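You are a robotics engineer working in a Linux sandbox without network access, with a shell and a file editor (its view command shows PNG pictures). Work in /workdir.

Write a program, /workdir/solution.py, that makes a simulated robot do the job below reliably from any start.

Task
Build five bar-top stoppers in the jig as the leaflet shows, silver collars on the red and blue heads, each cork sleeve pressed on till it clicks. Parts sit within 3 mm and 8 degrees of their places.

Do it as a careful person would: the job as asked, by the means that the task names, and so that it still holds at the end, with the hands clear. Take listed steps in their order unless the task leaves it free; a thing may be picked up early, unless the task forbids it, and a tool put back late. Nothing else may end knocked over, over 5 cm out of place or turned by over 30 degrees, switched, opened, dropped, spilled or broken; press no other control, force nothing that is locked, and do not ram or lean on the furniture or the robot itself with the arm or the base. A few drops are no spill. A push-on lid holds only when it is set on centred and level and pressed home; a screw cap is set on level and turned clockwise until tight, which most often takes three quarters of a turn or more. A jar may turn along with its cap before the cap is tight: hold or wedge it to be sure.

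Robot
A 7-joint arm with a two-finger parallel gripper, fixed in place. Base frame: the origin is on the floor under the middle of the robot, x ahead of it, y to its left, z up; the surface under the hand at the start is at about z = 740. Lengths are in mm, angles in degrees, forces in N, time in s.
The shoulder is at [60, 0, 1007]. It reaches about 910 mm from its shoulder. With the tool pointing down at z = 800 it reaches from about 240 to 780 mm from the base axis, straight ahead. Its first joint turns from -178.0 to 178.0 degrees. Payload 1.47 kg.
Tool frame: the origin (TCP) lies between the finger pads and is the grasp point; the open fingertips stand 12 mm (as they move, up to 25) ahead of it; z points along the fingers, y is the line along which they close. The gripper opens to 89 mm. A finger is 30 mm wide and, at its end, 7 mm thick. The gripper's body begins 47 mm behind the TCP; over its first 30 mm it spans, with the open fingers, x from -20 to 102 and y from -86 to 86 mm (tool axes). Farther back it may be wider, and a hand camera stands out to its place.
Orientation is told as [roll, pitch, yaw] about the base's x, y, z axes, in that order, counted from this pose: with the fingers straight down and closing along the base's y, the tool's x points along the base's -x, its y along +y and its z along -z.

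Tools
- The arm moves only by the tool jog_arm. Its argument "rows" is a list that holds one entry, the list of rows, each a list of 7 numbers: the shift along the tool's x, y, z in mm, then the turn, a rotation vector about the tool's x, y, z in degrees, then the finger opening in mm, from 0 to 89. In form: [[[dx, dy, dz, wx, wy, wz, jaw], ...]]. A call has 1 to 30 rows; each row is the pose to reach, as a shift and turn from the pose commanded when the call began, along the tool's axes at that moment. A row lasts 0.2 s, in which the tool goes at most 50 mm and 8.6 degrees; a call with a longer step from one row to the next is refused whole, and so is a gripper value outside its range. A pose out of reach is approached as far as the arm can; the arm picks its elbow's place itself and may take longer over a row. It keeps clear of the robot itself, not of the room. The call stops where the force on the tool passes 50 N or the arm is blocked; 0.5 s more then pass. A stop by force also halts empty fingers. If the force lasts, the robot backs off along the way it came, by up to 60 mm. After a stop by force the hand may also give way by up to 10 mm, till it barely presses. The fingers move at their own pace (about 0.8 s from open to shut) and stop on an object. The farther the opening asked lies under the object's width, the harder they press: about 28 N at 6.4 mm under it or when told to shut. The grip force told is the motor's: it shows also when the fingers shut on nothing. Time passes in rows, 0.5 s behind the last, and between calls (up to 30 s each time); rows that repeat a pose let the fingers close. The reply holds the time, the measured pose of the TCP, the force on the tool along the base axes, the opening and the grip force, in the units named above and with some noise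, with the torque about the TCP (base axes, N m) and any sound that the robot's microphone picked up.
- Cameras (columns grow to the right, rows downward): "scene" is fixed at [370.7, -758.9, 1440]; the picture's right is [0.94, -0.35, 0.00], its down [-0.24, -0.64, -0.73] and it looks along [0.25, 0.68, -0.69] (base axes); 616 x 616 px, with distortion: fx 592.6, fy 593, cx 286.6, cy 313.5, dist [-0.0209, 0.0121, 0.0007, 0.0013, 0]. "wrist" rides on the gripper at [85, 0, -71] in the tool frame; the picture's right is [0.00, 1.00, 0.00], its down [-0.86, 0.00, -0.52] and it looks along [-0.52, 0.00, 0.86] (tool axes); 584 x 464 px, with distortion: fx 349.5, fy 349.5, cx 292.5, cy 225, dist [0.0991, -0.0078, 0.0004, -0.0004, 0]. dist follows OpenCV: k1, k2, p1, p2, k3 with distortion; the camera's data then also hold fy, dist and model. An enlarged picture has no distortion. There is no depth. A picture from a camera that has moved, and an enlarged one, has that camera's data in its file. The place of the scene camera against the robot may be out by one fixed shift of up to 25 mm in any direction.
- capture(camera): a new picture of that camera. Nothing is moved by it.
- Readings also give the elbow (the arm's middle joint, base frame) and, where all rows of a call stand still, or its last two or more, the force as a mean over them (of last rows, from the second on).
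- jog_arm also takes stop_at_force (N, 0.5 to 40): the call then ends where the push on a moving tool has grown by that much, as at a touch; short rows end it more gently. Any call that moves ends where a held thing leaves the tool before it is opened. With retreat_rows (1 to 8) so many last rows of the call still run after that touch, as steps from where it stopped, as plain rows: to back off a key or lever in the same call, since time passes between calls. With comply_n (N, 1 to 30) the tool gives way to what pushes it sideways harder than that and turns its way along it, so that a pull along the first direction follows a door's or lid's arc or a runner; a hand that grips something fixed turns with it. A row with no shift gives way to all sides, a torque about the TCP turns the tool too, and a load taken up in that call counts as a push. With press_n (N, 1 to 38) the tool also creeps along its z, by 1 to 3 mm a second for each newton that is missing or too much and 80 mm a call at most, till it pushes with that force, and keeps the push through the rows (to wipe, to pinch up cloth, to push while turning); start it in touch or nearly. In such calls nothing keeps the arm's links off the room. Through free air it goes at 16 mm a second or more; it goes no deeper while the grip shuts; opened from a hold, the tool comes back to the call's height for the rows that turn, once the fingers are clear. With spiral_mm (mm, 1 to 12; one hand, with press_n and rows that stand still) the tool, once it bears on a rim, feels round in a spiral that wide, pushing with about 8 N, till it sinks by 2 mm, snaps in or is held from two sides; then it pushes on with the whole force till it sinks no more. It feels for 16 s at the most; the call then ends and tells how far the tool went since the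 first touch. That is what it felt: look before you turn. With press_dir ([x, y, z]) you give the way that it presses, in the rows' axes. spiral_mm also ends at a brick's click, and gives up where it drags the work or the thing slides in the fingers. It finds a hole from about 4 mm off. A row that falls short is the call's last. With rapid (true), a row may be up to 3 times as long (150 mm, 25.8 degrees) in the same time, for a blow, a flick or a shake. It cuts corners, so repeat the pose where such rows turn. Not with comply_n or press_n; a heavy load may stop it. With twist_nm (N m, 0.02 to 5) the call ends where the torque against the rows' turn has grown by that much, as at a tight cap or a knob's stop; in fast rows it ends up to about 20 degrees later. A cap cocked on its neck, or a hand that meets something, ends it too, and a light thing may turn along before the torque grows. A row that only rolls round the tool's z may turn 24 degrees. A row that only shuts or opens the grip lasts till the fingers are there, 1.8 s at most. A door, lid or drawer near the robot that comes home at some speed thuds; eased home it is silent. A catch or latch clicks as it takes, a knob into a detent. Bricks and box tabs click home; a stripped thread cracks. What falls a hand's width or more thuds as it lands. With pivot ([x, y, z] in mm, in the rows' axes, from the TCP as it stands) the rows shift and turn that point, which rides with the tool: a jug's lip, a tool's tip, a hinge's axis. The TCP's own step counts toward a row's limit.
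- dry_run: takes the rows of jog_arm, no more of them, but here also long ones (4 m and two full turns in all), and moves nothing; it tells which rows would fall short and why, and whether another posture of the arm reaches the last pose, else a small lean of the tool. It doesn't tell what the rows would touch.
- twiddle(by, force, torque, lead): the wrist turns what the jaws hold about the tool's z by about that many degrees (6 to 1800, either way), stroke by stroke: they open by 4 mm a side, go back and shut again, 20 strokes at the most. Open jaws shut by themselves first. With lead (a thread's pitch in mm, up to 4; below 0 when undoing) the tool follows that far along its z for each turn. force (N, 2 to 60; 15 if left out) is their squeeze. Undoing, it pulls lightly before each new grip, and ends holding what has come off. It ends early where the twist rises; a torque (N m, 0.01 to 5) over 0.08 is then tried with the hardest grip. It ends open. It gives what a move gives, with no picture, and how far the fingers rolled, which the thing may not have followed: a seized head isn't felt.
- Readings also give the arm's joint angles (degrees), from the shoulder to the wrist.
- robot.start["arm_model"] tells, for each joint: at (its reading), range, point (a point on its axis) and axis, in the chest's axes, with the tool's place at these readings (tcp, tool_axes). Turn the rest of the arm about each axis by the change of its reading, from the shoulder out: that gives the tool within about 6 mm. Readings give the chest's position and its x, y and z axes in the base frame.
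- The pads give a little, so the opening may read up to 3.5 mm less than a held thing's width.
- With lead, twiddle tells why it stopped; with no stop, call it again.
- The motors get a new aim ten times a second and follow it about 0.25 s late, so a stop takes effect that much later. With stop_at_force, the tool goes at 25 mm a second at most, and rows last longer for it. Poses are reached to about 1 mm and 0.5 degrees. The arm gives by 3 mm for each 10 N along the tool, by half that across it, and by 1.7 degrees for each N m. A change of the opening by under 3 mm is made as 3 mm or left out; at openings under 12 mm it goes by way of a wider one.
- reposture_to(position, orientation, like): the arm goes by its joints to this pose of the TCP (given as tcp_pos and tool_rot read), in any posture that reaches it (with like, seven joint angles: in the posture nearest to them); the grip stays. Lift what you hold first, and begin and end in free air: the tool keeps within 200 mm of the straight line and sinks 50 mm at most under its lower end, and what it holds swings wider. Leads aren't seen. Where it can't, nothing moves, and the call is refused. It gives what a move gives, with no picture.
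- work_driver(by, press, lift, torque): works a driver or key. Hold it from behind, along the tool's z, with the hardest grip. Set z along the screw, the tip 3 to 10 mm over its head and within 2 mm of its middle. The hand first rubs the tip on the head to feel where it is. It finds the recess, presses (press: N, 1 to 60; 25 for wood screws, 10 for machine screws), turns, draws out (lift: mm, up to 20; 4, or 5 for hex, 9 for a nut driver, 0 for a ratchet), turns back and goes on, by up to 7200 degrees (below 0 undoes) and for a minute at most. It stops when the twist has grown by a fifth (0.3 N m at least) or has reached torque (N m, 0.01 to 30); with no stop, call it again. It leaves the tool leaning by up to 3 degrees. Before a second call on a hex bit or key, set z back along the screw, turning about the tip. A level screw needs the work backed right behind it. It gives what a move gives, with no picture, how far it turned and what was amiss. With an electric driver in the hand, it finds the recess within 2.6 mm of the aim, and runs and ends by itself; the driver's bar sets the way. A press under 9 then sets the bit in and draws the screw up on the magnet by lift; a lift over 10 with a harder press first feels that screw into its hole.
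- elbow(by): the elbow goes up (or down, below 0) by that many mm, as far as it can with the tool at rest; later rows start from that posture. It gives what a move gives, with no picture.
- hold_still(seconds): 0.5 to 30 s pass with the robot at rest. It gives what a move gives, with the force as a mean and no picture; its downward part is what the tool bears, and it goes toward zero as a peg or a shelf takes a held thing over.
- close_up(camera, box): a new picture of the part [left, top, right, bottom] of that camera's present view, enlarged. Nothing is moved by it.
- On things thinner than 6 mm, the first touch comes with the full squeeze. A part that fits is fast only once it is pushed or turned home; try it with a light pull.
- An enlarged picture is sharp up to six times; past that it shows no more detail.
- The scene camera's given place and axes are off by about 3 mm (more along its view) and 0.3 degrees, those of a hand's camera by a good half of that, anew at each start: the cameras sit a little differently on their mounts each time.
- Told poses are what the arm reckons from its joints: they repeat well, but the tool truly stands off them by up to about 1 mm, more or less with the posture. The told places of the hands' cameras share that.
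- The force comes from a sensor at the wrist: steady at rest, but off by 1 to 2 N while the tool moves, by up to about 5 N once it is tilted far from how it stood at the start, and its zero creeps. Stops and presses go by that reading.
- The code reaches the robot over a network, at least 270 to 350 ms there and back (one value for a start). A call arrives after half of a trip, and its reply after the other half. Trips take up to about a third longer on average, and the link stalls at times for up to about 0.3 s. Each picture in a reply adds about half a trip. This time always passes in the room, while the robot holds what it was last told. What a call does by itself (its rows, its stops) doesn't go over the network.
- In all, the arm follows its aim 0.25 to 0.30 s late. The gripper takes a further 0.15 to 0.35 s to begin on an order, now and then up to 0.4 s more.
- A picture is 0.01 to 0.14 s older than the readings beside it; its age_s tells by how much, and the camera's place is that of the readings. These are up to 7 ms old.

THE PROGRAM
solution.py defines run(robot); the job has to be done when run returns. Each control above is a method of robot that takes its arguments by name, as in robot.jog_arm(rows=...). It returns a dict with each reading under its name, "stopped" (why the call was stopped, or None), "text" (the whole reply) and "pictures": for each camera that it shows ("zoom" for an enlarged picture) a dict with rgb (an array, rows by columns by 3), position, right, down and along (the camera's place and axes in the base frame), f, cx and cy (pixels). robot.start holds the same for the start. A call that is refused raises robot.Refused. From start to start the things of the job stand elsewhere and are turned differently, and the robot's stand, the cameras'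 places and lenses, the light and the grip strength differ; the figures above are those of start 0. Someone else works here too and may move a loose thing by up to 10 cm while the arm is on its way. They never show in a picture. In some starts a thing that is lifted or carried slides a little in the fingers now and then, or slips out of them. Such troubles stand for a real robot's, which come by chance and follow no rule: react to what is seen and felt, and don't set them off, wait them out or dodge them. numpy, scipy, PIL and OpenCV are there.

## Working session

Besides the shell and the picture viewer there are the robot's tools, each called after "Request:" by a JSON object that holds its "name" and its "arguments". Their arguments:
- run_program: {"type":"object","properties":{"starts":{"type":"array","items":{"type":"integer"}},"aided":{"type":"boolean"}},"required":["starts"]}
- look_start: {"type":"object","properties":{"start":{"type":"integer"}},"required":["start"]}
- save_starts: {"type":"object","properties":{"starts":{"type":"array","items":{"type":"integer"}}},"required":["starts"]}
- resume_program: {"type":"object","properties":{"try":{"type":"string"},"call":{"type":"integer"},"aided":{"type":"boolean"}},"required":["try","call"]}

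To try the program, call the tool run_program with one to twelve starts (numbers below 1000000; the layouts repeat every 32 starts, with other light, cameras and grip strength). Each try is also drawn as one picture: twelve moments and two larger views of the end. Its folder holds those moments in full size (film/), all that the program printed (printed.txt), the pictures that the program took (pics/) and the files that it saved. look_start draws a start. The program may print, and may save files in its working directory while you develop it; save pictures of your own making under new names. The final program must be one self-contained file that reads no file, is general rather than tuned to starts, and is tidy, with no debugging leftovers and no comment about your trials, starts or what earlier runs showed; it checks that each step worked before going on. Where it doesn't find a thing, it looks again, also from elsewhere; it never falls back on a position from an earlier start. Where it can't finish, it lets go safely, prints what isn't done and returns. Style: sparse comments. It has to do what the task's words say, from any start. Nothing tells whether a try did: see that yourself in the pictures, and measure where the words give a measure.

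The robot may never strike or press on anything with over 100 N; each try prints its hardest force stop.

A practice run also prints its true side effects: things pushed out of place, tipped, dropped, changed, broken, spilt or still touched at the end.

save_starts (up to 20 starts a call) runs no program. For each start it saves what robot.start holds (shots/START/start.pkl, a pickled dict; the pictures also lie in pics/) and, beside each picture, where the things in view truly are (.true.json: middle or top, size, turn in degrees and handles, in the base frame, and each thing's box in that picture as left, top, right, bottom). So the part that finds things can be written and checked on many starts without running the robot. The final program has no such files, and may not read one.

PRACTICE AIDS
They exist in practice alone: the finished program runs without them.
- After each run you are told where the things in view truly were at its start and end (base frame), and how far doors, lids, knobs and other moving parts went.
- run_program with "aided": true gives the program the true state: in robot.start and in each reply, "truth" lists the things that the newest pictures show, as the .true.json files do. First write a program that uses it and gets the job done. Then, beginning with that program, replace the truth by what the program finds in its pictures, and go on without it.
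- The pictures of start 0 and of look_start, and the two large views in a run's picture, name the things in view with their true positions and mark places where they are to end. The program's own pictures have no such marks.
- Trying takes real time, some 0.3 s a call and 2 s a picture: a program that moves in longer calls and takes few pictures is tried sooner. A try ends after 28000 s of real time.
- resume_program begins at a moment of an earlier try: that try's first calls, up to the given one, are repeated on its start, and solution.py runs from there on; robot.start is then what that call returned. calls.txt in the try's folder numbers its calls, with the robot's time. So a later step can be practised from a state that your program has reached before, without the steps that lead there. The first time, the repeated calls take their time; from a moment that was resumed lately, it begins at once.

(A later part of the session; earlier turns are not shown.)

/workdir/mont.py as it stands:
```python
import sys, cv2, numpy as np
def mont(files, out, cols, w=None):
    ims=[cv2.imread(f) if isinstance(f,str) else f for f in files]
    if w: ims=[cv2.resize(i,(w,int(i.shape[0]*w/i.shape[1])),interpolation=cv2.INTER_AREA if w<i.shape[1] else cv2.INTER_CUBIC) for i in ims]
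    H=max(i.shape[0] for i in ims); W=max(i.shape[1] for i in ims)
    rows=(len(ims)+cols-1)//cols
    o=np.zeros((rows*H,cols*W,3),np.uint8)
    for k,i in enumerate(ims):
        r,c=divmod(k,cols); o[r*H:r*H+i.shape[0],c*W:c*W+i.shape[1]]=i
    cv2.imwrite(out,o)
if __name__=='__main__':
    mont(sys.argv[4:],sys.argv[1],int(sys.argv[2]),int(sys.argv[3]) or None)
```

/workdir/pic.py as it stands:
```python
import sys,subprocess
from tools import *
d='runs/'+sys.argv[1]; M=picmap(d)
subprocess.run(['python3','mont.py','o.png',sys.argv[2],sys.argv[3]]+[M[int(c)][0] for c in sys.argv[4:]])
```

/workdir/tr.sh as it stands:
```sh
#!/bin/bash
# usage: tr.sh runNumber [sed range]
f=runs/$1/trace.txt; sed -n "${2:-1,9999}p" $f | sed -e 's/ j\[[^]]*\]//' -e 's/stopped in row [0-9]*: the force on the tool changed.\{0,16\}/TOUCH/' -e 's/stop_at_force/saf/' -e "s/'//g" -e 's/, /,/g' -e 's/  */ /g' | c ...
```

Request:
{"name": "run_program", "arguments": {"starts": [32,34,41,42,43,44], "aided": true}}

```text
start 32: the program ran to its end; ended at 1419 s after 618 calls; force stops 0; side effects: none; picture: runs/016_start32/film.png
truly, at the start (base frame, mm): stopper head middle [667.0, 296.0, 766.0], turned -67.0 degrees; stopper collar middle [517.0, -76.0, 744.0], turned -47.0 degrees; stopper head middle [638.0, 181.0, 766.0], turned -67.0 degrees; stopper collar middle [762.0, -116.0, 744.0], turned 36.0 degrees; stopper head middle [589.0, 295.0, 766.0], turned -67.0 degrees; stopper collar middle [781.0, -7.0, 744.0], turned 73.0 degrees; stopper head middle [692.0, 237.0, 766.0], turned -67.0 degrees; stopper collar middle [737.0, -59.0, 744.0], turned 133.0 degrees; stopper head middle [613.0, 238.0, 766.0], turned -67.0 degrees; stopper collar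 middle [721.0, 0.0, 744.0], turned -89.0 degrees; cork sleeve middle [489.0, -371.0, 756.0], turned -77.0 degrees; cork sleeve middle [502.0, -432.0, 756.0], turned -77.0 degrees; cork sleeve middle [516.0, -492.0, 756.0], turned -77.0 degrees; cork sleeve middle [565.0, -385.0, 756.0], turned -77.0 degrees; cork sleeve middle [580.0, -447.0, 756.0], turned -77.0 degrees; head tray middle [646.0, 252.0, 747.0], turned -67.0 degrees
truly, at the end (base frame, mm): stopper head middle [635.0, 36.0, 776.0], turned 172.0 degrees; stopper collar middle [635.0, -196.0, 776.0], turned 27.0 degrees; stopper head middle [635.0, -22.0, 776.0], turned -84.0 degrees; stopper collar middle [635.0, -138.0, 776.0], turned 49.0 degrees; stopper head middle [635.0, -80.0, 776.0], turned -90.0 degrees; stopper collar middle [635.0, 36.0, 776.0], turned 116.0 degrees; stopper head middle [635.0, -138.0, 776.0], turned -95.0 degrees; stopper collar middle [635.0, -22.0, 776.0], turned -169.0 degrees; stopper head middle [635.0, -196.0, 776.0], turned -73.0 degrees; stopper collar middle [635.0, -80.0, 776.0], turned -30.0 degrees; cork sleeve middle [635.0, -138.0, 793.0], turned -126.0 degrees; cork sleeve middle [635.0, -22.0, 793.0], turned -92.0 degrees; cork sleeve middle [635.0, 36.0, 793.0], turned 177.0 degrees; cork sleeve middle [635.0, -196.0, 793.0], turned -74.0 degrees; cork sleeve middle [635.0, -80.0, 793.0], turned 155.0 degrees; leaflet middle [935.0, -81.0, 873.0], turned -89.0 degrees
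All five stoppers are built, and each sleeve clicked.

start 34: the program ran to its end; ended at 1523 s after 667 calls; force stops 0; side effects: none; picture: runs/016_start34/film.png
truly, at the start (base frame, mm): stopper head middle [641.0, 435.0, 766.0], turned -93.0 degrees; stopper collar middle [794.0, -120.0, 744.0], turned -4.0 degrees; stopper head middle [564.0, 345.0, 766.0], turned -93.0 degrees; stopper collar middle [761.0, -40.0, 744.0], turned 169.0 degrees; stopper head middle [571.0, 469.0, 766.0], turned -93.0 degrees; stopper collar middle [554.0, 147.0, 744.0], turned -155.0 degrees; stopper head middle [637.0, 371.0, 766.0], turned -93.0 degrees; stopper collar middle [750.0, 281.0, 744.0], turned 121.0 degrees; stopper head middle [567.0, 407.0, 766.0], turned -93.0 degrees; stopper collar middle [775.0, 120.0, 744.0], turned -172.0 degrees; cork sleeve middle [494.0, -266.0, 756.0], turned -61.0 degrees; cork sleeve middle [523.0, -320.0, 756.0], turned -61.0 degrees; cork sleeve middle [553.0, -375.0, 756.0], turned -61.0 degrees; cork sleeve middle [571.0, -258.0, 756.0], turned -61.0 degrees; cork sleeve middle [602.0, -314.0, 756.0], turned -61.0 degrees; sleeve tray middle [555.0, -303.0, 747.0], turned -61.0 degrees
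truly, at the end (base frame, mm): stopper head middle [635.0, 186.0, 776.0], turned -126.0 degrees; stopper collar middle [635.0, -46.0, 776.0], turned 44.0 degrees; stopper head middle [635.0, 128.0, 776.0], turned -108.0 degrees; stopper collar middle [635.0, 12.0, 776.0], turned -131.0 degrees; stopper head middle [635.0, 70.0, 776.0], turned -126.0 degrees; stopper collar middle [635.0, 186.0, 776.0], turned -111.0 degrees; stopper head middle [635.0, 12.0, 776.0], turned -116.0 degrees; stopper collar middle [635.0, 128.0, 776.0], turned -154.0 degrees; stopper head middle [635.0, -46.0, 776.0], turned -89.0 degrees; stopper collar middle [635.0, 70.0, 776.0], turned -171.0 degrees; cork sleeve middle [635.0, 128.0, 793.0], turned -90.0 degrees; cork sleeve middle [635.0, 12.0, 793.0], turned -67.0 degrees; cork sleeve middle [635.0, -46.0, 793.0], turned 97.0 degrees; cork sleeve middle [635.0, 186.0, 793.0], turned -72.0 degrees; cork sleeve middle [635.0, 70.0, 793.0], turned -71.0 degrees; leaflet middle [927.0, 105.0, 873.0], turned -92.0 degrees
All five stoppers are built, and each sleeve clicked.

start 41: the program ran to its end; ended at 1263 s after 590 calls; force stops 0; side effects: none; picture: runs/016_start41/film.png
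truly, at the start (base frame, mm): stopper head middle [603.0, 292.0, 766.0], turned -102.0 degrees; stopper collar middle [485.0, -42.0, 744.0], turned 59.0 degrees; stopper head middle [513.0, 215.0, 766.0], turned -102.0 degrees; stopper collar middle [735.0, -338.0, 744.0], turned 75.0 degrees; stopper head middle [539.0, 337.0, 766.0], turned -102.0 degrees; stopper collar middle [744.0, 174.0, 744.0], turned -10.0 degrees; stopper head middle [590.0, 230.0, 766.0], turned -102.0 degrees; stopper collar middle [768.0, -130.0, 744.0], turned 23.0 degrees; stopper head middle [526.0, 276.0, 766.0], turned -102.0 degrees; stopper collar middle [743.0, -228.0, 744.0], turned -151.0 degrees; cork sleeve middle [560.0, -351.0, 756.0], turned -110.0 degrees; cork sleeve middle [539.0, -409.0, 756.0], turned -110.0 degrees; cork sleeve middle [518.0, -467.0, 756.0], turned -110.0 degrees; cork sleeve middle [618.0, -403.0, 756.0], turned -110.0 degrees; cork sleeve middle [596.0, -464.0, 756.0], turned -110.0 degrees; sleeve tray middle [573.0, -421.0, 747.0], turned -110.0 degrees
truly, at the end (base frame, mm): stopper head middle [635.0, 36.0, 776.0], turned -120.0 degrees; stopper collar middle [635.0, -80.0, 776.0], turned 35.0 degrees; stopper head middle [635.0, -22.0, 776.0], turned -126.0 degrees; stopper collar middle [634.0, -22.0, 776.0], turned 72.0 degrees; stopper head middle [635.0, -80.0, 776.0], turned -136.0 degrees; stopper collar middle [635.0, 36.0, 776.0], turned 16.0 degrees; stopper head middle [635.0, -138.0, 776.0], turned -111.0 degrees; stopper collar middle [635.0, -138.0, 776.0], turned 8.0 degrees; stopper head middle [635.0, -196.0, 776.0], turned -123.0 degrees; stopper collar middle [634.0, -196.0, 776.0], turned 55.0 degrees; cork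 sleeve middle [635.0, -196.0, 793.0], turned -124.0 degrees; cork sleeve middle [635.0, -80.0, 793.0], turned 108.0 degrees; cork sleeve middle [635.0, -22.0, 793.0], turned -138.0 degrees; cork sleeve middle [635.0, -138.0, 793.0], turned -138.0 degrees; cork sleeve middle [635.0, 36.0, 793.0], turned -86.0 degrees; leaflet middle [929.0, -108.0, 873.0], turned -91.0 degrees
All five stoppers are built, and each sleeve clicked.

start 42: the program ran to its end; ended at 1469 s after 659 calls; force stops 0; side effects: none; picture: runs/016_start42/film.png
truly, at the start (base frame, mm): stopper head middle [610.0, 250.0, 766.0], turned -110.0 degrees; stopper collar middle [738.0, 150.0, 744.0], turned 87.0 degrees; stopper head middle [510.0, 186.0, 766.0], turned -110.0 degrees; stopper collar middle [487.0, -69.0, 744.0], turned 120.0 degrees; stopper head middle [552.0, 303.0, 766.0], turned -110.0 degrees; stopper collar middle [736.0, -73.0, 744.0], turned 87.0 degrees; stopper head middle [588.0, 190.0, 766.0], turned -110.0 degrees; stopper collar middle [436.0, -224.0, 744.0], turned 53.0 degrees; stopper head middle [531.0, 244.0, 766.0], turned -110.0 degrees; stopper collar middle [654.0, 64.0, 744.0], turned -2.0 degrees; cork sleeve middle [481.0, -339.0, 756.0], turned -108.0 degrees; cork sleeve middle [462.0, -398.0, 756.0], turned -108.0 degrees; cork sleeve middle [443.0, -457.0, 756.0], turned -108.0 degrees; cork sleeve middle [540.0, -389.0, 756.0], turned -108.0 degrees; cork sleeve middle [521.0, -450.0, 756.0], turned -108.0 degrees; head tray middle [565.0, 232.0, 747.0], turned -110.0 degrees
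truly, at the end (base frame, mm): stopper head middle [585.0, 36.0, 776.0], turned -123.0 degrees; stopper collar middle [584.0, -80.0, 776.0], turned 87.0 degrees; stopper head middle [585.0, -22.0, 776.0], turned -132.0 degrees; stopper collar middle [584.0, -138.0, 776.0], turned -102.0 degrees; stopper head middle [585.0, -80.0, 776.0], turned 12.0 degrees; stopper collar middle [585.0, 36.0, 776.0], turned 52.0 degrees; stopper head middle [585.0, -138.0, 776.0], turned -116.0 degrees; stopper collar middle [584.0, -22.0, 776.0], turned 63.0 degrees; stopper head middle [585.0, -196.0, 776.0], turned -122.0 degrees; stopper collar middle [585.0, -196.0, 776.0], turned 73.0 degrees; cork sleeve middle [585.0, -22.0, 793.0], turned -108.0 degrees; cork sleeve middle [585.0, -80.0, 793.0], turned -109.0 degrees; cork sleeve middle [585.0, -196.0, 793.0], turned -110.0 degrees; cork sleeve middle [585.0, 36.0, 793.0], turned -38.0 degrees; cork sleeve middle [585.0, -138.0, 793.0], turned -13.0 degrees; leaflet middle [882.0, -134.0, 873.0], turned -89.0 degrees
All five stoppers are built, and each sleeve clicked.

start 43: the program ran to its end; ended at 1614 s after 708 calls; force stops 1, the hardest at 50 N; side effects: none; picture: runs/016_start43/film.png
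truly, at the start (base frame, mm): stopper head middle [573.0, 281.0, 766.0], turned -73.0 degrees; stopper collar middle [746.0, -162.0, 744.0], turned 82.0 degrees; stopper head middle [532.0, 170.0, 766.0], turned -73.0 degrees; stopper collar middle [746.0, -233.0, 744.0], turned -22.0 degrees; stopper head middle [495.0, 289.0, 766.0], turned -73.0 degrees; stopper collar middle [562.0, -25.0, 744.0], turned 12.0 degrees; stopper head middle [592.0, 220.0, 766.0], turned -73.0 degrees; stopper collar middle [722.0, -94.0, 744.0], turned 55.0 degrees; stopper head middle [513.0, 229.0, 766.0], turned -73.0 degrees; stopper collar middle [768.0, 17.0, 744.0], turned -90.0 degrees; cork sleeve middle [598.0, -367.0, 756.0], turned -125.0 degrees; cork sleeve middle [562.0, -418.0, 756.0], turned -125.0 degrees; cork sleeve middle [526.0, -468.0, 756.0], turned -125.0 degrees; cork sleeve middle [640.0, -433.0, 756.0], turned -125.0 degrees; cork sleeve middle [602.0, -486.0, 756.0], turned -125.0 degrees; sleeve tray middle [592.0, -439.0, 747.0], turned -125.0 degrees
truly, at the end (base frame, mm): stopper head middle [635.0, 36.0, 776.0], turned -107.0 degrees; stopper collar middle [635.0, -196.0, 776.0], turned 137.0 degrees; stopper head middle [635.0, -22.0, 776.0], turned -88.0 degrees; stopper collar middle [635.0, -22.0, 776.0], turned 76.0 degrees; stopper head middle [635.0, -80.0, 776.0], turned -112.0 degrees; stopper collar middle [635.0, -80.0, 776.0], turned 22.0 degrees; stopper head middle [635.0, -138.0, 776.0], turned -100.0 degrees; stopper collar middle [635.0, -138.0, 776.0], turned 66.0 degrees; stopper head middle [635.0, -196.0, 776.0], turned -88.0 degrees; stopper collar middle [635.0, 36.0, 776.0], turned -32.0 degrees; cork sleeve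 middle [635.0, -138.0, 793.0], turned -1.0 degrees; cork sleeve middle [635.0, -196.0, 793.0], turned -40.0 degrees; cork sleeve middle [635.0, -80.0, 793.0], turned -23.0 degrees; cork sleeve middle [635.0, -22.0, 793.0], turned -34.0 degrees; cork sleeve middle [635.0, 36.0, 793.0], turned -72.0 degrees; leaflet middle [914.0, -65.0, 873.0], turned -93.0 degrees
All five stoppers are built, and each sleeve clicked.

start 44: the program ran to its end; ended at 1923 s after 857 calls; force stops 0; side effects: bartop head blue on the floor; picture: runs/016_start44/film.png
truly, at the start (base frame, mm): stopper head middle [644.0, -346.0, 766.0], turned -171.0 degrees; stopper collar middle [275.0, -468.0, 744.0], turned 100.0 degrees; stopper head middle [540.0, -289.0, 766.0], turned -171.0 degrees; stopper collar middle [386.0, -625.0, 744.0], turned 113.0 degrees; stopper head middle [663.0, -270.0, 766.0], turned -171.0 degrees; stopper collar middle [234.0, -424.0, 744.0], turned -153.0 degrees; stopper head middle [581.0, -356.0, 766.0], turned -171.0 degrees; stopper collar middle [379.0, -720.0, 744.0], turned -177.0 degrees; stopper head middle [602.0, -280.0, 766.0], turned -171.0 degrees; stopper collar middle [223.0, -551.0, 744.0], turned 63.0 degrees; cork sleeve middle [169.0, -661.0, 756.0], turned -148.0 degrees; cork sleeve middle [116.0, -693.0, 756.0], turned -148.0 degrees; cork sleeve middle [64.0, -726.0, 756.0], turned -148.0 degrees; cork sleeve middle [182.0, -738.0, 756.0], turned -148.0 degrees; cork sleeve middle [127.0, -771.0, 756.0], turned -148.0 degrees
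truly, at the end (base frame, mm): stopper head middle [439.0, -458.0, 776.0], turned 159.0 degrees; stopper collar middle [439.0, -458.0, 776.0], turned 117.0 degrees; stopper head middle [398.0, -499.0, 776.0], turned -148.0 degrees; stopper collar middle [398.0, -499.0, 776.0], turned 180.0 degrees; stopper head middle [357.0, -541.0, 776.0], turned 171.0 degrees; stopper collar middle [357.0, -541.0, 776.0], turned -131.0 degrees; stopper collar middle [379.0, -720.0, 744.0], turned -177.0 degrees; stopper head middle [275.0, -623.0, 776.0], turned 158.0 degrees; stopper collar middle [275.0, -623.0, 776.0], turned 89.0 degrees; cork sleeve middle [275.0, -623.0, 793.0], turned -154.0 degrees; cork sleeve middle [398.0, -499.0, 793.0], turned 151.0 degrees; cork sleeve middle [64.0, -726.0, 756.0], turned -148.0 degrees; cork sleeve middle [357.0, -541.0, 793.0], turned -23.0 degrees; cork sleeve middle [439.0, -458.0, 793.0], turned -144.0 degrees; leaflet middle [570.0, -729.0, 873.0], turned -135.0 degrees; sleeve tray middle [135.0, -724.0, 747.0], turned -148.0 degrees
The head of the blue stopper: no blue head was found within reach.
The head of the blue stopper: no blue head was found within reach.
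The head of the blue stopper: no blue head was found within reach.
Not done: blue stopper: head
```

```bash
cd /workdir && python3 anom.py 016 | sed -e "s/DROP '\([a-z]*\)', '\([a-z]*\)')/DROP \1 \2/g" | cut -c1-2200
```

```text
016_start32 grip 28 spirals 18 snaps 5 repos 30 | @49 DROP blue head  f0.0 T; @144 DROP black head  f0.7 T; @171 grasp head black  False; @302 resight collar; @302 slide collar [-1.2 -0.  -0.4] -9deg; @328 resight sleeve; @335 resight sleeve; @360 DROP blue sleeve  f0.0 T; @419 DROP white sleeve  f1.0 T; @449 resolve sleeve ax[-0.88 -0.48 0.01] s0.77> 3s; @457 insert nest white  False; @467 put_down ) ->  None; @475 resolve sleeve ax[0. 0. 1.] s0.72> 2s; @533 DROP black sleeve  f0.9 T; @554 suspects 3 8s; @561 resolve sleeve ax[-0.3 0.96 0.02] s0.81> 2s; @568 insert nest black  False; @576 put_down ) ->  None; @595 resight sleeve | All five stoppers are built, and each sleeve clicked.
016_start34 grip 28 spirals 12 snaps 5 repos 30 | @108 DROP green head  f1.0 ; @129 suspects 1 4s; @137 resolve head ax[ 1. -0.09 -0. ] s0.76> 3s; @144 insert nest green  False; @153 put_down ) ->  None; @160 resolve head ax[1. 0.03 0. ] s0.81> 3s; @167 insert nest green  False; @175 put_down ) ->  None; @229 DROP red collar  f0.7 ; @344 DROP black sleeve  f1.0 ; @365 suspects 1 13s; @372 resolve sleeve ax[ 0.1 -0.18 0.98] s0.91> 5s; @464 DROP blue sleeve  f1.0 T; @485 suspects 4 10s; @492 resolve sleeve ax[ 0.99 0.12 -0.01] s0.90> 6s; @499 insert nest blue  False; @507 put_down ) ->  None; @514 resolve sleeve ax[ 0.94 0.35 -0.01] s0.85> 3s; @521 insert nest blue  False; @529 put_down ) ->  None; @569 DROP green sleeve  f0.2 T; @591 suspects 3 8s; @598 resolve sleeve ax[-0.73 0.68 0.02] s0.89> 3s; @606 insert nest green  False; @615 put_down ) ->  None; @652 push_top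 sleeve cork  None | All five stoppers are built, and each sleeve clicked.
016_start41 grip 24 spirals 5 snaps 5 repos 30 | @124 DROP green collar  f1.0 ; @278 DROP blue sleeve  f1.0 ; @299 suspects 1 12s; @306 resolve sleeve ax[-1. -0.02 0.04] s0.78> 2s; @314 insert nest blue  False; @322 put_down ) ->  None; @360 push_top sleeve cork  None; @376 DROP white sleeve  f0.4 T; @398 suspects 1 11s; @405 resolve sleeve ax[ 0.84 -0.54 -0.02] s0.78> 3s; @412 grasp sleeve cork  False; @420 resolve sleeve ax[ 0.84 -0.54 -0.01] s0.78> 3s; @427 insert nest white  False; @435 put_down ) ->  None; @474 DROP red sleeve  f0.0 T; @539 resolve sleeve ax[-0.99 -0.13 0.01] s0.94> 3s; @547 insert nest black  False; @555 put_down ) ->  None | All five stoppers are built, and each sleeve clicked.
016_start42 grip 28 spirals 4 snaps 5 repos 30 | @66 DROP white head  f1.0 ; @87 suspects 1 42s; @95 resolve head ax[ 0.94 0.34 -0. ] s0.87> 3s; @102 insert nest white  False; @111 put_down ) ->  None; @118 resolve head ax[ 0.95 -0.32 0.01] s0.85> 3s; @125 insert nest white  False; @133 put_down ) ->  None; @199 DROP black collar  f0.9 T; @252 heard thud; @252 DROP red collar  f0.0 ; @270 resolve collar None 4s; @297 resolve collar ax[0. 0. 1.] s0.83> 2s; @353 resolve collar ax[-0.28 -0.76 0.59] s0.85> 4s; @360 insert nest green  False; @368 put_down ) ->  None; @391 grasp sleeve cork  False; @407 DROP black sleeve  f0.5 T; @429 suspects 2 13s; @436 resolve sleeve ax[ 1. 0.03 -0.05] s0.77> 5s; @443 insert nest black  False; @451 put_down ) ->  None; @458 resolve sleeve ax[ 0.32 -0.95 -0.01] s0.73> 2s; @465 insert nest black  False; @473 put_down ) ->  None; @478 grasp sleeve cork  False; @487 resolve sleeve ax[0. 0. 1.] s0.66> 3s; @602 heard thud; @602 DROP green sleeve  f0.0  | All five stoppers are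 built, and each sleeve clicked.
016_start43 grip 21 spirals 9 snaps 5 repos 35 | @147 DROP blue collar  f0.9 ; @214 resolve collar ax[0. 0. 1.] s0.79> 2s; @225 DROP red collar  f1.0 ; @296 DROP green sleeve  f1.0 T; @317 suspects 1 14s; @325 resolve sleeve ax[ 0.95 -0.3 -0.01] s0.67> 2s; @332 insert nest green  False; @341 put_down ) ->  None; @348 resolve sleeve ax[ 0.98 -0.18 0.01] s0.72> 2s; @355 insert nest green  False; @363 put_down ) ->  None; @371 resolve sleeve None 2s; @408 DROP blue sleeve  f1.0 T; @429 suspects 1 14s; @437 resolve sleeve ax[-0.06 1. 0.03] s0.71> 3s; @444 insert nest blue  False; @453 put_down ) ->  None; @461 resolve sleeve None 2s; @469 resolve sleeve ax[0. 0. 1.] s0.64> 3s; @472 grasp sleeve cork  False; @481 resolve sleeve None 2s; @489 resolve sleeve ax[0. 0. 1.] s0.65> 3s; @525 push_top sleeve cork  None; @536 resolve sleeve None 2s; @573 DROP red sleeve  f0.0 T; @603 resolve sleeve ax[0. 0. 1.] s0.62> 2s; @621 STOP the force on the tool passed its limit at 50 N (the readings are from ; @635 push_top sleeve cork  None; @650 DROP black sleeve  f0.0  | All five stoppers are built, and each sleeve clicked.
016_start44 grip 22 spirals 9 snaps 4 repos 93 | @30 DROP green head  f0.0 ; @82 DROP blue head  f1.0 ; @83 heard thud, thud; @103 suspects 0 8s; @115 suspects 0 5s; @127 suspects 0 8s; @127 locate head, blue,  Stuck('no blue head was found; @137 suspects 0 7s; @149 suspects 0 5s; @161 suspects 0 7s; @161 locate head, blue,  Stuck('no blue head was found; @171 suspects 0 7s; @183 suspects 0 5s; @195 suspects 0 7s; @195 locate head, blue,  Stuck('no blue head was found; @230 DROP red head  f0.0 T; @285 DROP black head  f0.3 T; @338 heard thud; @338 DROP green collar  f0.0 ; @391 DROP white collar  f1.0 T; @460 grasp collar gold  False; @469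 resolve collar ax[0. 0. 1.] s0.85> 2s; @480 DROP black collar  f0.0 ; @511 resolve collar ax[0. 0.08 1. ] s0.86> 2s; @520 grasp collar gold  False; @528 resolve collar ax[0. 0. 1.] s0.85> 3s; @535 grasp collar gold  False; @544 resolve collar ax[0. 0. 1.] s0.88> 2s; @600 DROP white sleeve  f1.0 T; @621 suspects 1 18s; @629 resolve sleeve ax[-0.41 0.91 -0.01] s0.82> 3s; @637 insert nest white  False; @648 put_down ) ->  None; @657 resolve sleeve ax[-0.81 0.59 0.01] s0.72> 2s; @665 insert nest white  False; @673 put_down ) ->  None; @706 push_top sleeve cork  None; @721 DROP red sleeve  f1.0 T; @751 resolve sleeve ax[ 0.22 -0.98 0.01] s0.78> 3s; @758 insert nest red  False; @767 put_down ) ->  None; @774 resolve sleeve ax[ 0.61 -0.79 0.02] s0.82> 2s; @781 insert nest red  False; @789 put_down ) ->  None | The head of the blue stopper: no blue head was found within reach.
The head of the blue stopper: no blue head was found within reach.
The head of the blue stopper: no blue head was found within reach.
```

```bash
cd /workdir && n=$(grep -n '\[596\]' runs/016_start43/trace.txt | cut -d: -f1); ./tr.sh 016_start43 $n,$((n+58)) 250
```

```text
 [596] t1361.2 jog_ p[517.8,-229.2,845.3] r[0.0,0.0,153.5] F[-1.2,0.4,-0.3] o88.9 g0.0 
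 [597] capture 
 [598] t1365.2 jog_ p[515.5,-224.7,862.7] r[-0.1,8.2,98.6] F[-0.8,0.5,-0.5] o88.9 g0.0 
 [599] close_up true sleeve [516.0,-228.0,753.0] tilt 0
 [600] t1370.5 jog_ p[513.1,-230.0,862.4] r[0.1,8.0,-151.4] F[-1.0,0.4,-0.9] o88.9 g0.1 
 [601] close_up true sleeve [516.0,-228.0,753.0] tilt 0
 [602] t1374.3 jog_ p[513.5,-226.8,862.6] r[-0.2,8.0,153.4] F[-1.1,0.0,-0.4] o88.9 g0.1 
 [603] close_up true sleeve [516.0,-228.0,753.0] tilt 0
resolve (<sleeve cork [ 516.37 -228.62 744.25] ax[0. 0. 1.] s0.67>) -> <sleeve cork [ 516.17 -228.23 741.56] ax[0. 0. 1.] s0.62> 2s
locate (sleeve,cork,[635.25 -22.07 754.84]) -> (<sleeve cork [ 516.17 -228.23 741.56] ax[0. 0. 1.] s0.62>,view)
plan_grasp (<sleeve cork [ 516.17 -228.23 741.56] ax[0. 0. 1.] s0.62>,view) -> <grip 0.0 [ 516.17 -228.23 773.46] <yaw -27 tilt 0.0> 34.0>
 [604] t1379.4 jog_ p[516.0,-227.8,845.4] r[0.1,0.1,153.4] F[-1.1,0.4,-0.5] o34.3 g0.1 
 [605] t1382.3 jog_ {saf: 4} p[516.0,-228.0,800.7] r[0.1,0.1,153.4] F[-1.6,0.6,-0.2] o34.3 g0.0 
 [606] close_up true sleeve [516.0,-228.0,753.0] tilt 0
 match@606 <sleeve cork [ 514.94 -227.59 739.61] ax[0. 0. 1.] s0.68> d[-1.22 0.64 -1.95]
 [607] t1384.1 jog_ p[514.9,-228.6,800.0] r[0.1,0.2,153.4] F[-1.2,0.6,-0.5] o34.3 g0.0 
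 [608] t1386.7 jog_ {saf: 3.5} p[515.7,-228.3,772.7] r[0.1,0.1,153.4] F[-1.2,0.4,-0.6] o34.3 g0.0 
 [609] t1389.2 jog_ p[515.8,-228.3,773.0] r[0.1,0.2,153.4] F[-1.1,0.2,-0.6] o19.6 g19.6 
 [610] close_up true sleeve [515.0,-229.0,753.0] tilt 0
 match@610 <sleeve cork [ 515.14 -228.8 740.85] ax[0. 0. 1.] s0.86> d[-0.44 -0.82 0. ]
fit_held (view) -> <sleeve cork [-0.84 -0.26 32.76] ax[-0. 0. -1.] s0.88>
grasp (<sleeve cork [ 516.17 -228.23 741.56] ax[0. 0. 1.] s0.62>,<grip 0.0 [ 516.17 -228.23 773.46] <yaw -27 tilt 0.0> 34.0>) -> True
held <sleeve cork [-0.23 -0.27 31.94] ax[ 0. 0. -1.] s0.86>
 [611] t1392.4 jog_ p[515.6,-227.8,852.8] r[0.1,0.2,153.4] F[-1.3,0.3,-0.7] o19.6 g19.6 
 [612] t1395.3 jog_ p[636.0,-22.7,853.2] r[0.0,0.1,179.9] F[-1.4,0.3,-0.2] o19.6 g18.8 
 [613] close_up true sleeve [636.0,-23.0,833.0] tilt 0
fit_held (view) -> <sleeve cork [-0.96 -0.26 33. ] ax[-0. 0. -1.] s0.88>
 match@613 <head red [635.46 -22.48 755. ] ax[0. 0. 1.] s0.89> d[ 0.18 -0.07 0.16]
sight (<nest red [635.25 -22.07 754.84]>) -> [635.46 -22.48 780.84]
held <sleeve cork [-0.2 -0.28 31.97] ax[ 0. 0. -1.] s0.86>
 [614] t1397.8 jog_ p[635.1,-23.1,837.9] r[0.0,0.0,179.9] F[-1.3,0.6,-0.8] o19.6 g18.8 
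 [615] t1400.1 jog_ {saf: 4} p[635.3,-22.5,828.2] r[0.0,0.0,179.9] F[-1.6,0.6,-0.4] o19.6 g19.3 stopped in row 7: TOUCH 
 [616] t1418.9 jog_ {press_n: 7.2,spiral_mm: 2.5} p[637.6,-21.2,813.5] r[-0.1,0.1,179.0] F[-6.3,-1.6,9.0] o19.6 g16.2 {mean force: [-2.54,1.59,6.16],the tool went since the first touch: [1.4,1.0,-0.7]}
 [617] t1422.0 jog_ {press_n: 1.2,comply_n: 1.5} p[636.0,-20.8,813.3] r[-0.3,1.0,179.8] F[-3.6,-1.3,2.7] o19.6 g16.1 {mean force: [-1.58,-1.34,2.29]}
 [618] t1425.0 jog_ {press_n: 7.2,comply_n: 2} p[635.8,-21.3,812.9] r[-0.4,1.4,179.9] F[-3.9,-0.6,8.0] o19.6 g15.9 {mean force: [-3.79,-1.0,6.39]}
 [619] t1428.0 jog_ {press_n: 14.2,comply_n: 2} p[635.5,-21.6,812.6] r[-0.4,2.0,179.9] F[-2.2,-0.2,14.0] o19.6 g16.3 {mean force: [-3.57,-0.68,13.16]}
 [620] t1431.2 jog_ {press_n: 21.2,comply_n: 2} p[635.9,-21.6,810.7] r[-0.4,2.5,179.9] F[-2.9,-0.4,21.3] o19.6 g16.4 {mean force: [-3.55,-0.32,19.37]}
 [621] t1432.6 jog_ {press_n: 29.2,comply_n: 2} p[634.3,-21.2,805.4] r[-0.3,2.2,179.9] F[-2.0,-0.7,2.1] o19.6 g16.1 stopped in row 3: the force on the tool passed its limit at 50 N (the readings are from after the stop) {mean force: [-3.15,-0.54,21.7
insert (<nest red [635.25 -22.07 754.84]>) -> True
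 [622] t1434.6 jog_ p[635.1,-21.9,804.5] r[-0.3,2.1,179.9] F[-1.4,0.3,-0.8] o28.8 g0.0 {stops so far: 1,the hardest at 50 N}
 [623] t1436.4 jog_ p[635.1,-21.6,846.2] r[-0.3,2.2,179.9] F[-1.5,0.3,-0.9] o28.8 g0.0 {stops so far: 1,the hardest at 50 N}
 [624] t1438.6 jog_ p[635.1,-22.3,844.8] r[0.0,0.1,179.9] F[-1.6,0.5,-0.9] o88.4 g0.1 {stops so far: 1,the hardest at 50 N}
 [625] close_up true sleeve [635.0,-22.0,794.0] tilt 0
 match@625 <sleeve cork [633.98 -22.49 780.84] ax[0. 0. 1.] s0.84> d[-1.3 -0.08 0. ]
inspect (<nest red [635.25 -22.07 754.84]>,3) -> None
stack red 3 of 3 False
 [626] t1441.4 jog_ p[634.4,-22.8,845.2] r[0.0,0.1,179.9] F[-1.4,0.6,-0.7] o0.0 g23.0 {stops so far: 1,the hardest at 50 N}
 [627] t1444.4 jog_ {saf: 4} p[634.6,-22.7,830.7] r[0.0,0.1,179.9] F[-1.4,0.4,-0.1] o0.0 g22.0 stopped in row 10: TOUCH {stops so far: 1,the hardest at 50 N}
 [628] t1447.4 jog_ {press_n: 7.3,comply_n: 2} p[635.1,-22.7,830.4] r[0.0,0.3,179.9] F[-3.3,0.8,7.2] o0.0 g22.0 {mean force: [-2.98,0.69,6.63],stops so far: 1,the hardest at 50 N}
 [629] t1450.4 jog_ {press_n: 14.3,comply_n: 2} p[635.1,-22.4,830.1] r[-0.1,0.4,179.9] F[-3.0,0.3,13.3] o0.0 g22.2 {mean force: [-3.96,0.57,13.13],stops so far: 1,the hardest at 50 N}
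 [630] t1453.3 jog_ {press_n: 21.3,comply_n: 2} p[635.1,-22.9,829.8] r[-0.1,0.5,179.9] F[-2.7,0.6,21.0] o0.0 g22.2 {mean force: [-3.91,0.57,20.22],stops so far: 1,the hardest at 50 N}
 [631] t1456.3 jog_ {press_n: 29.3,comply_n: 2} p[634.8,-22.6,828.6] r[0.0,0.5,-179.9] F[-2.8,0.7,29.1] o0.0 g21.6 {mean force: [-3.65,0.5,27.81],heard: snap,stops so far: 1,the hardest at 50 N}
 [632] t1459.2 jog_ {press_n: 20.3,comply_n: 1.5} p[633.6,-22.6,828.9] r[0.0,0.4,-180.0] F[0.7,0.4,20.0] o0.0 g21.9 {mean force: [0.55,0.5,21.28],stops so far: 1,the hardest at 50 N}
 [633] t1462.2 jog_ {press_n: 13.3,comply_n: 1.5} p[633.3,-22.2,829.1] r[0.2,0.5,-179.9] F[0.9,-0.1,13.6] o0.0 g22.0 {mean force: [1.18,0.29,14.45],stops so far: 1,the hardest at 50 N}
 [634] t1465.2 jog_ {press_n: 7.3,comply_n: 1.5} p[633.5,-22.3,829.3] r[0.1,0.1,-179.9] F[0.8,0.2,7.1] o0.0 g22.3 {mean force: [1.12,0.18,8.29],stops so far: 1,the hardest at 50 N}
 [635] t1468.1 jog_ {press_n: 1.3,comply_n: 1.5} p[632.2,-22.3,830.3] r[0.1,-0.1,-180.0] F[0.0,0.6,2.0] o0.0 g21.9 {mean force: [0.22,0.36,2.85],stops so far: 1,the hardest at 50 N}
push_top (<sleeve cork [633.98 -22.49 780.84] ax[0. 0. 1.] s0.84>) -> None
 [636] t1469.2 jog_ p[630.9,-22.2,843.7] r[0.1,-0.3,-180.0] F[-1.3,0.7,-0.9] o0.0 g22.9 {stops so far: 1,the hardest at 50 N}
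 [637] t1470.9 jog_ p[636.3,-22.4,845.9] r[0.0,0.0,-179.9] F[-0.8,1.1,0.2] o88.4 g0.9 {stops so far: 1,the hardest at 50 N}
```

```bash
cd /workdir && n=$(grep -n '\[453\]' runs/016_start44/trace.txt | cut -d: -f1); ./tr.sh 016_start44 $n,$((n+16)) 200; n=$(grep -n '\[511\]' runs/016_start44/trace.txt | cut -d: -f1); ./tr.sh 016_start44 $n,$((n+62)) 200 | grep -v 'jog_ p' ; python3 pic.py 016_start44 3 420 454 457 514 529 547 551; cp o.png tmp/a.png; python3 pic.py 016_start43 4 330 364 367 371 457 461 469 472 481 532 536 599 603; python3 mont.py o.png 1 1300 tmp/a.png o.png
```

```text
 [453] capture 
locate (collar,gold,[ 440.03 -460.09 755.76]) -> (<collar gold [ 514.7 -612.17 745.36] ax[0. 0. 1.] s0.75>,view)
plan_grasp (<collar gold [ 514.7 -612.17 745.36] ax[0. 0. 1.] s0.75>,view) -> <grip 8.5 [ 514.28 -611.99 774.26] <yaw -23 tilt 15.0> 40.0>
 [454] t1021.7 jog_ p[513.8,-612.2,848.5] r[0.0,14.8,156.5] F[-1.0,-0.3,-0.3] o39.7 g0.1 
 [455] t1025.2 jog_ {saf: 4} p[513.9,-612.5,790.3] r[0.0,14.8,156.5] F[-1.2,-0.5,-0.2] o39.7 g0.1 
 [456] close_up true collar [514.0,-611.0,744.0] tilt 0
 match@456 <collar gold [ 514.05 -611.7 742.59] ax[0. 0. 1.] s0.92> d[-0.65 0.47 -2.76]
 [457] t1026.9 jog_ p[513.0,-612.1,786.9] r[0.1,14.8,156.5] F[-1.1,-0.1,0.0] o39.7 g0.0 
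 [458] t1029.2 jog_ {saf: 3.5} p[513.8,-611.5,772.3] r[0.0,14.8,156.5] F[-1.1,-0.2,-0.2] o39.7 g0.2 stopped in row 6: TOUCH 
 [459] t1030.7 jog_ p[513.8,-611.7,772.6] r[0.0,14.8,156.5] F[-1.1,-0.3,-0.2] o39.7 g0.1 
 [460] t1032.4 jog_ p[513.0,-611.3,786.7] r[0.0,14.8,156.5] F[-1.2,0.0,-0.3] o39.7 g0.1 
grasp (<collar gold [ 514.7 -612.17 745.36] ax[0. 0. 1.] s0.75>,<grip 8.5 [ 514.28 -611.99 774.26] <yaw -23 tilt 15.0> 40.0>) -> False
held None
 [461] t1034.6 jog_ p[513.5,-611.1,849.5] r[0.0,14.8,156.5] F[-1.3,-0.3,-0.1] o39.7 g0.1 
 [462] t1037.1 jog_ p[509.1,-605.2,849.8] r[-0.1,20.0,126.5] F[-1.3,-0.2,-0.1] o88.7 g0.1 
 [463] capture 
 [464] t1041.1 jog_ p[518.0,-603.1,865.6] r[-0.1,22.9,71.7] F[-1.3,0.4,-0.1] o88.7 g0.1 
 [511] close_up true collar [510.0,-617.0,744.0] tilt 0
resolve (<collar gold [ 509.79 -618.76 742.93] ax[0. 0. 1.] s0.89>) -> <collar gold [ 509.21 -618.05 744.03] ax[0. 0.08 1. ] s0.86> 2s
locate (collar,gold,[ 440.03 -460.09 755.76]) -> (<collar gold [ 509.21 -618.05 744.03] ax[0. 0.08 1. ] s0.86>,view)
plan_grasp (<collar gold [ 509.21 -618.05 744.03] ax[0. 0.08 1. ] s0.86>,view) -> <grip 8.2 [ 509. -615.69 772.45] <yaw -44 tilt 15.5> 40.0>
 [513] t1142.1 jog_ {saf: 4} p[508.6,-614.1,791.1] r[3.2,15.4,136.6] F[-0.9,-0.3,0.0] o39.7 g0.0 
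 [514] close_up true collar [510.0,-617.0,744.0] tilt 0
 match@514 <collar gold [ 509.72 -618.29 744.03] ax[0. 0.08 1. ] s0.87> d[ 0.5 -0.24 0. ]
 [516] t1146.0 jog_ {saf: 3.5} p[509.3,-615.9,772.2] r[3.2,15.4,136.6] F[-1.3,-0.5,0.0] o39.7 g0.1 
 [518] close_up true collar [508.0,-622.0,744.0] tilt 0
 match@518 <collar gold [ 508.41 -622.99 744.02] ax[-0.01 0.02 1. ] s0.91> d[-1.3 -4.7 -0.01]
grasp (<collar gold [ 509.21 -618.05 744.03] ax[0. 0.08 1. ] s0.86>,<grip 8.2 [ 509. -615.69 772.45] <yaw -44 tilt 15.5> 40.0>) -> False
held None
 [524] close_up true collar [508.0,-622.0,744.0] tilt 0
 [526] close_up true collar [508.0,-622.0,744.0] tilt 0
 [528] close_up true collar [508.0,-622.0,744.0] tilt 0
resolve (<collar gold [ 509.21 -618.05 744.03] ax[0. 0.08 1. ] s0.86>) -> <collar gold [ 507.4 -622.74 743.81] ax[0. 0. 1.] s0.85> 3s
locate (collar,gold,[ 440.03 -460.09 755.76]) -> (<collar gold [ 507.4 -622.74 743.81] ax[0. 0. 1.] s0.85>,view)
plan_grasp (<collar gold [ 507.4 -622.74 743.81] ax[0. 0. 1.] s0.85>,view) -> <grip 7.8 [ 507.2 -622.32 772.71] <yaw -64 tilt 15.0> 40.0>
 [530] t1178.3 jog_ {saf: 4} p[507.2,-622.2,789.0] r[0.0,14.8,115.6] F[-1.2,-0.4,0.2] o40.0 g0.1 
 [531] close_up true collar [508.0,-622.0,744.0] tilt 0
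 match@531 <collar gold [ 507.46 -623.42 743.81] ax[0. 0. 1.] s0.87> d[ 0.06 -0.69 0. ]
 [533] t1182.3 jog_ {saf: 3.5} p[507.8,-623.1,776.1] r[-0.1,14.8,115.6] F[-1.1,-0.4,0.1] o40.0 g0.0 stopped in row 6: TOUCH 
grasp (<collar gold [ 507.4 -622.74 743.81] ax[0. 0. 1.] s0.85>,<grip 7.8 [ 507.2 -622.32 772.71] <yaw -64 tilt 15.0> 40.0>) -> False
held None
 [538] capture 
 [540] close_up true collar [508.0,-622.0,744.0] tilt 0
 [542] close_up true collar [508.0,-622.0,744.0] tilt 0
 [544] close_up true collar [508.0,-622.0,744.0] tilt 0
resolve (<collar gold [ 507.4 -622.74 743.81] ax[0. 0. 1.] s0.85>) -> <collar gold [ 507.63 -622.64 743.06] ax[0. 0. 1.] s0.88> 2s
locate (collar,gold,[ 440.03 -460.09 755.76]) -> (<collar gold [ 507.63 -622.64 743.06] ax[0. 0. 1.] s0.88>,view)
plan_grasp (<collar gold [ 507.63 -622.64 743.06] ax[0. 0. 1.] s0.88>,view) -> <grip 11.0 [ 506.93 -622.32 772.56] <yaw -24 tilt 20.0> 40.0>
 [546] t1212.1 jog_ {saf: 4} p[507.1,-622.3,788.1] r[0.1,19.7,155.5] F[-1.1,-0.1,0.0] o39.7 g0.2 
 [547] close_up true collar [508.0,-622.0,744.0] tilt 0
 match@547 <collar gold [ 507.59 -622.92 743.06] ax[0. 0. 1.] s0.92> d[-0.04 -0.28 0. ]
 [549] t1215.7 jog_ {saf: 3.5} p[506.4,-622.2,773.1] r[0.1,19.8,155.5] F[-1.4,-0.2,0.8] o39.7 g0.0 
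 [551] close_up true collar [508.0,-622.0,744.0] tilt 0
 match@551 <collar gold [ 507.76 -623.01 743.06] ax[-0.01 0.01 1. ] s0.92> d[ 0.18 -0.1 0. ]
fit_held (view) -> <collar gold [-9.28 0.77 29.01] ax[ 0.33 0. -0.94] s0.93>
grasp (<collar gold [ 507.63 -622.64 743.06] ax[0. 0. 1.] s0.88>,<grip 11.0 [ 506.93 -622.32 772.56] <yaw -24 tilt 20.0> 40.0>) -> True
held <collar gold [-8.69 0.79 28.47] ax[ 0.32 -0. -0.95] s0.92>Traceback (most recent call last):
  File "/workdir/pic.py", line 4, in <module>
    subprocess.run(['python3','mont.py','o.png',sys.argv[2],sys.argv[3]]+[M[int(c)][0] for c in sys.argv[4:]])
                                                                          ~^^^^^^^^
KeyError: 454
Traceback (most recent call last):
  File "/workdir/pic.py", line 4, in <module>
    subprocess.run(['python3','mont.py','o.png',sys.argv[2],sys.argv[3]]+[M[int(c)][0] for c in sys.argv[4:]])
                                                                          ~^^^^^^^^
KeyError: 364
```

```bash
cd /workdir && grep '^mount' runs/016_*/trace.txt | cut -c1-110; grep -A1 'close_up true collar.*744.0\]' runs/016_start44/trace.txt | grep -v '^--' | paste - - | grep 'match@' | cut -c1-150 | head -20; python3 pic.py 016_start44 3 420 453 456 514 518 531 551
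```

```text
runs/016_start32/trace.txt:mount [-0.09 -1.18 -0.97 -0.05  0.67 -0.25] grey [47.6  50.19 47.42] table 738.65 n
runs/016_start34/trace.txt:mount [-1.41 -2.04 -2.8  -0.1  -0.04  0.02] grey [57.15 54.62 49.56] table 740.58 n
runs/016_start41/trace.txt:mount [ 0.78 -0.04  2.57  0.04  0.12  0.23] grey [65.03 64.92 58.99] table 740.90 n
runs/016_start42/trace.txt:mount [-0.08 -1.1  -2.93  0.12 -0.11  0.5 ] grey [63.36 65.5  63.07] table 740.85 n
runs/016_start43/trace.txt:mount [ 0.93  0.41  0.69 -0.08  0.07 -0.16] grey [66.71 70.69 67.74] table 740.85 n
runs/016_start44/trace.txt:mount [-0.49 -0.09 -2.45 -0.02 -0.04  0.19] grey [46.92 46.95 43.48] table 741.80 n
  [32] close_up true collar [223.0, -551.0, 744.0] tilt 0	    match@32 <head green [ 280.77 -623.99  755.84] ax[0. 0. 1.] s0.54> d[ 6.42 -0.62  0.  ]
  [34] close_up true collar [386.0, -625.0, 744.0] tilt 0	    match@34 <head blue [ 320.85 -586.42  755.82] ax[0. 0. 1.] s0.59> d[ 5.08 -3.87  0.  ]
  [36] close_up true collar [386.0, -625.0, 744.0] tilt 0	    match@36 <head white [ 361.48 -545.13  755.8 ] ax[0. 0. 1.] s0.61> d[ 4.29 -3.4   0.  ]
  [38] close_up true collar [386.0, -625.0, 744.0] tilt 0	    match@38 <head red [ 402.4  -504.19  755.78] ax[0. 0. 1.] s0.60> d[ 3.79 -3.28  0.  ]
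  [40] close_up true collar [275.0, -468.0, 744.0] tilt 0	    match@40 <head black [ 443.8  -463.4   755.76] ax[0. 0. 1.] s0.60> d[ 3.77 -3.31  0.  ]
  [88] close_up true collar [386.0, -625.0, 744.0] tilt 0	    match@88 <head white [ 361.46 -545.52  755.8 ] ax[0. 0. 1.] s0.58> d[ 4.27 -3.79  0.  ]
  [90] close_up true collar [386.0, -625.0, 744.0] tilt 0	    match@90 <head red [ 401.51 -505.32  755.78] ax[0. 0. 1.] s0.59> d[ 2.91 -4.41  0.  ]
  [92] close_up true collar [275.0, -468.0, 744.0] tilt 0	    match@92 <head black [ 443.75 -463.35  755.76] ax[0. 0. 1.] s0.57> d[ 3.72 -3.26  0.  ]
  [331] close_up true collar [223.0, -551.0, 744.0] tilt 0	    match@331 <collar gold [ 222.65 -552.19  741.79] ax[0. 0. 1.] s0.90> d[-0.02  0.08  0.3
  [335] close_up true collar [223.0, -551.0, 744.0] tilt 0	    match@335 <collar gold [ 222.28 -552.11  741.8 ] ax[0. 0. 1.] s0.93> d[-0.38  0.09  0. 
  [364] close_up true collar [269.0, -519.0, 744.0] tilt 0	    match@364 <collar gold [ 268.   -520.    741.71] ax[0. 0. 1.] s0.91> d[-0.15 -0.04  0.2
  [368] close_up true collar [268.0, -519.0, 744.0] tilt 0	    match@368 <collar gold [ 267.31 -520.25  741.8 ] ax[0. 0. 1.] s0.94> d[-0.73 -0.19  0. 
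  [384] close_up true collar [275.0, -468.0, 744.0] tilt 0	    match@384 <collar gold [ 275.02 -469.16  741.99] ax[0. 0. 1.] s0.89> d[ 0.13  0.14 -0.1
  [388] close_up true collar [275.0, -468.0, 744.0] tilt 0	    match@388 <collar gold [ 274.85 -468.96  741.8 ] ax[0. 0. 1.] s0.93> d[-0.05  0.12  0. 
  [417] close_up true collar [234.0, -424.0, 744.0] tilt 0	    match@417 <collar gold [ 233.67 -424.95  741.78] ax[0. 0. 1.] s0.90> d[-0.18  0.41 -0.8
  [421] close_up true collar [234.0, -424.0, 744.0] tilt 0	    match@421 <collar gold [ 233.16 -425.01  741.8 ] ax[0. 0. 1.] s0.94> d[-0.52 -0.04  0. 
  [435] close_up true collar [386.0, -625.0, 744.0] tilt 0	    match@435 <collar silver [ 385.24 -626.14  741.95] ax[0. 0. 1.] s0.89> d[-0.36  0.14 -0
  [439] close_up true collar [385.0, -625.0, 744.0] tilt 0	    match@439 <collar silver [ 384.75 -625.49  741.8 ] ax[0. 0. 1.] s0.90> d[-0.51  0.54  0
  [456] close_up true collar [514.0, -611.0, 744.0] tilt 0	    match@456 <collar gold [ 514.05 -611.7   742.59] ax[0. 0. 1.] s0.92> d[-0.65  0.47 -2.7
  [472] close_up true collar [514.0, -611.0, 744.0] tilt 0	    match@472 <collar gold [ 513.95 -611.49  742.51] ax[0. 0. 1.] s0.91> d[-0.04 -0.08  0. 
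```

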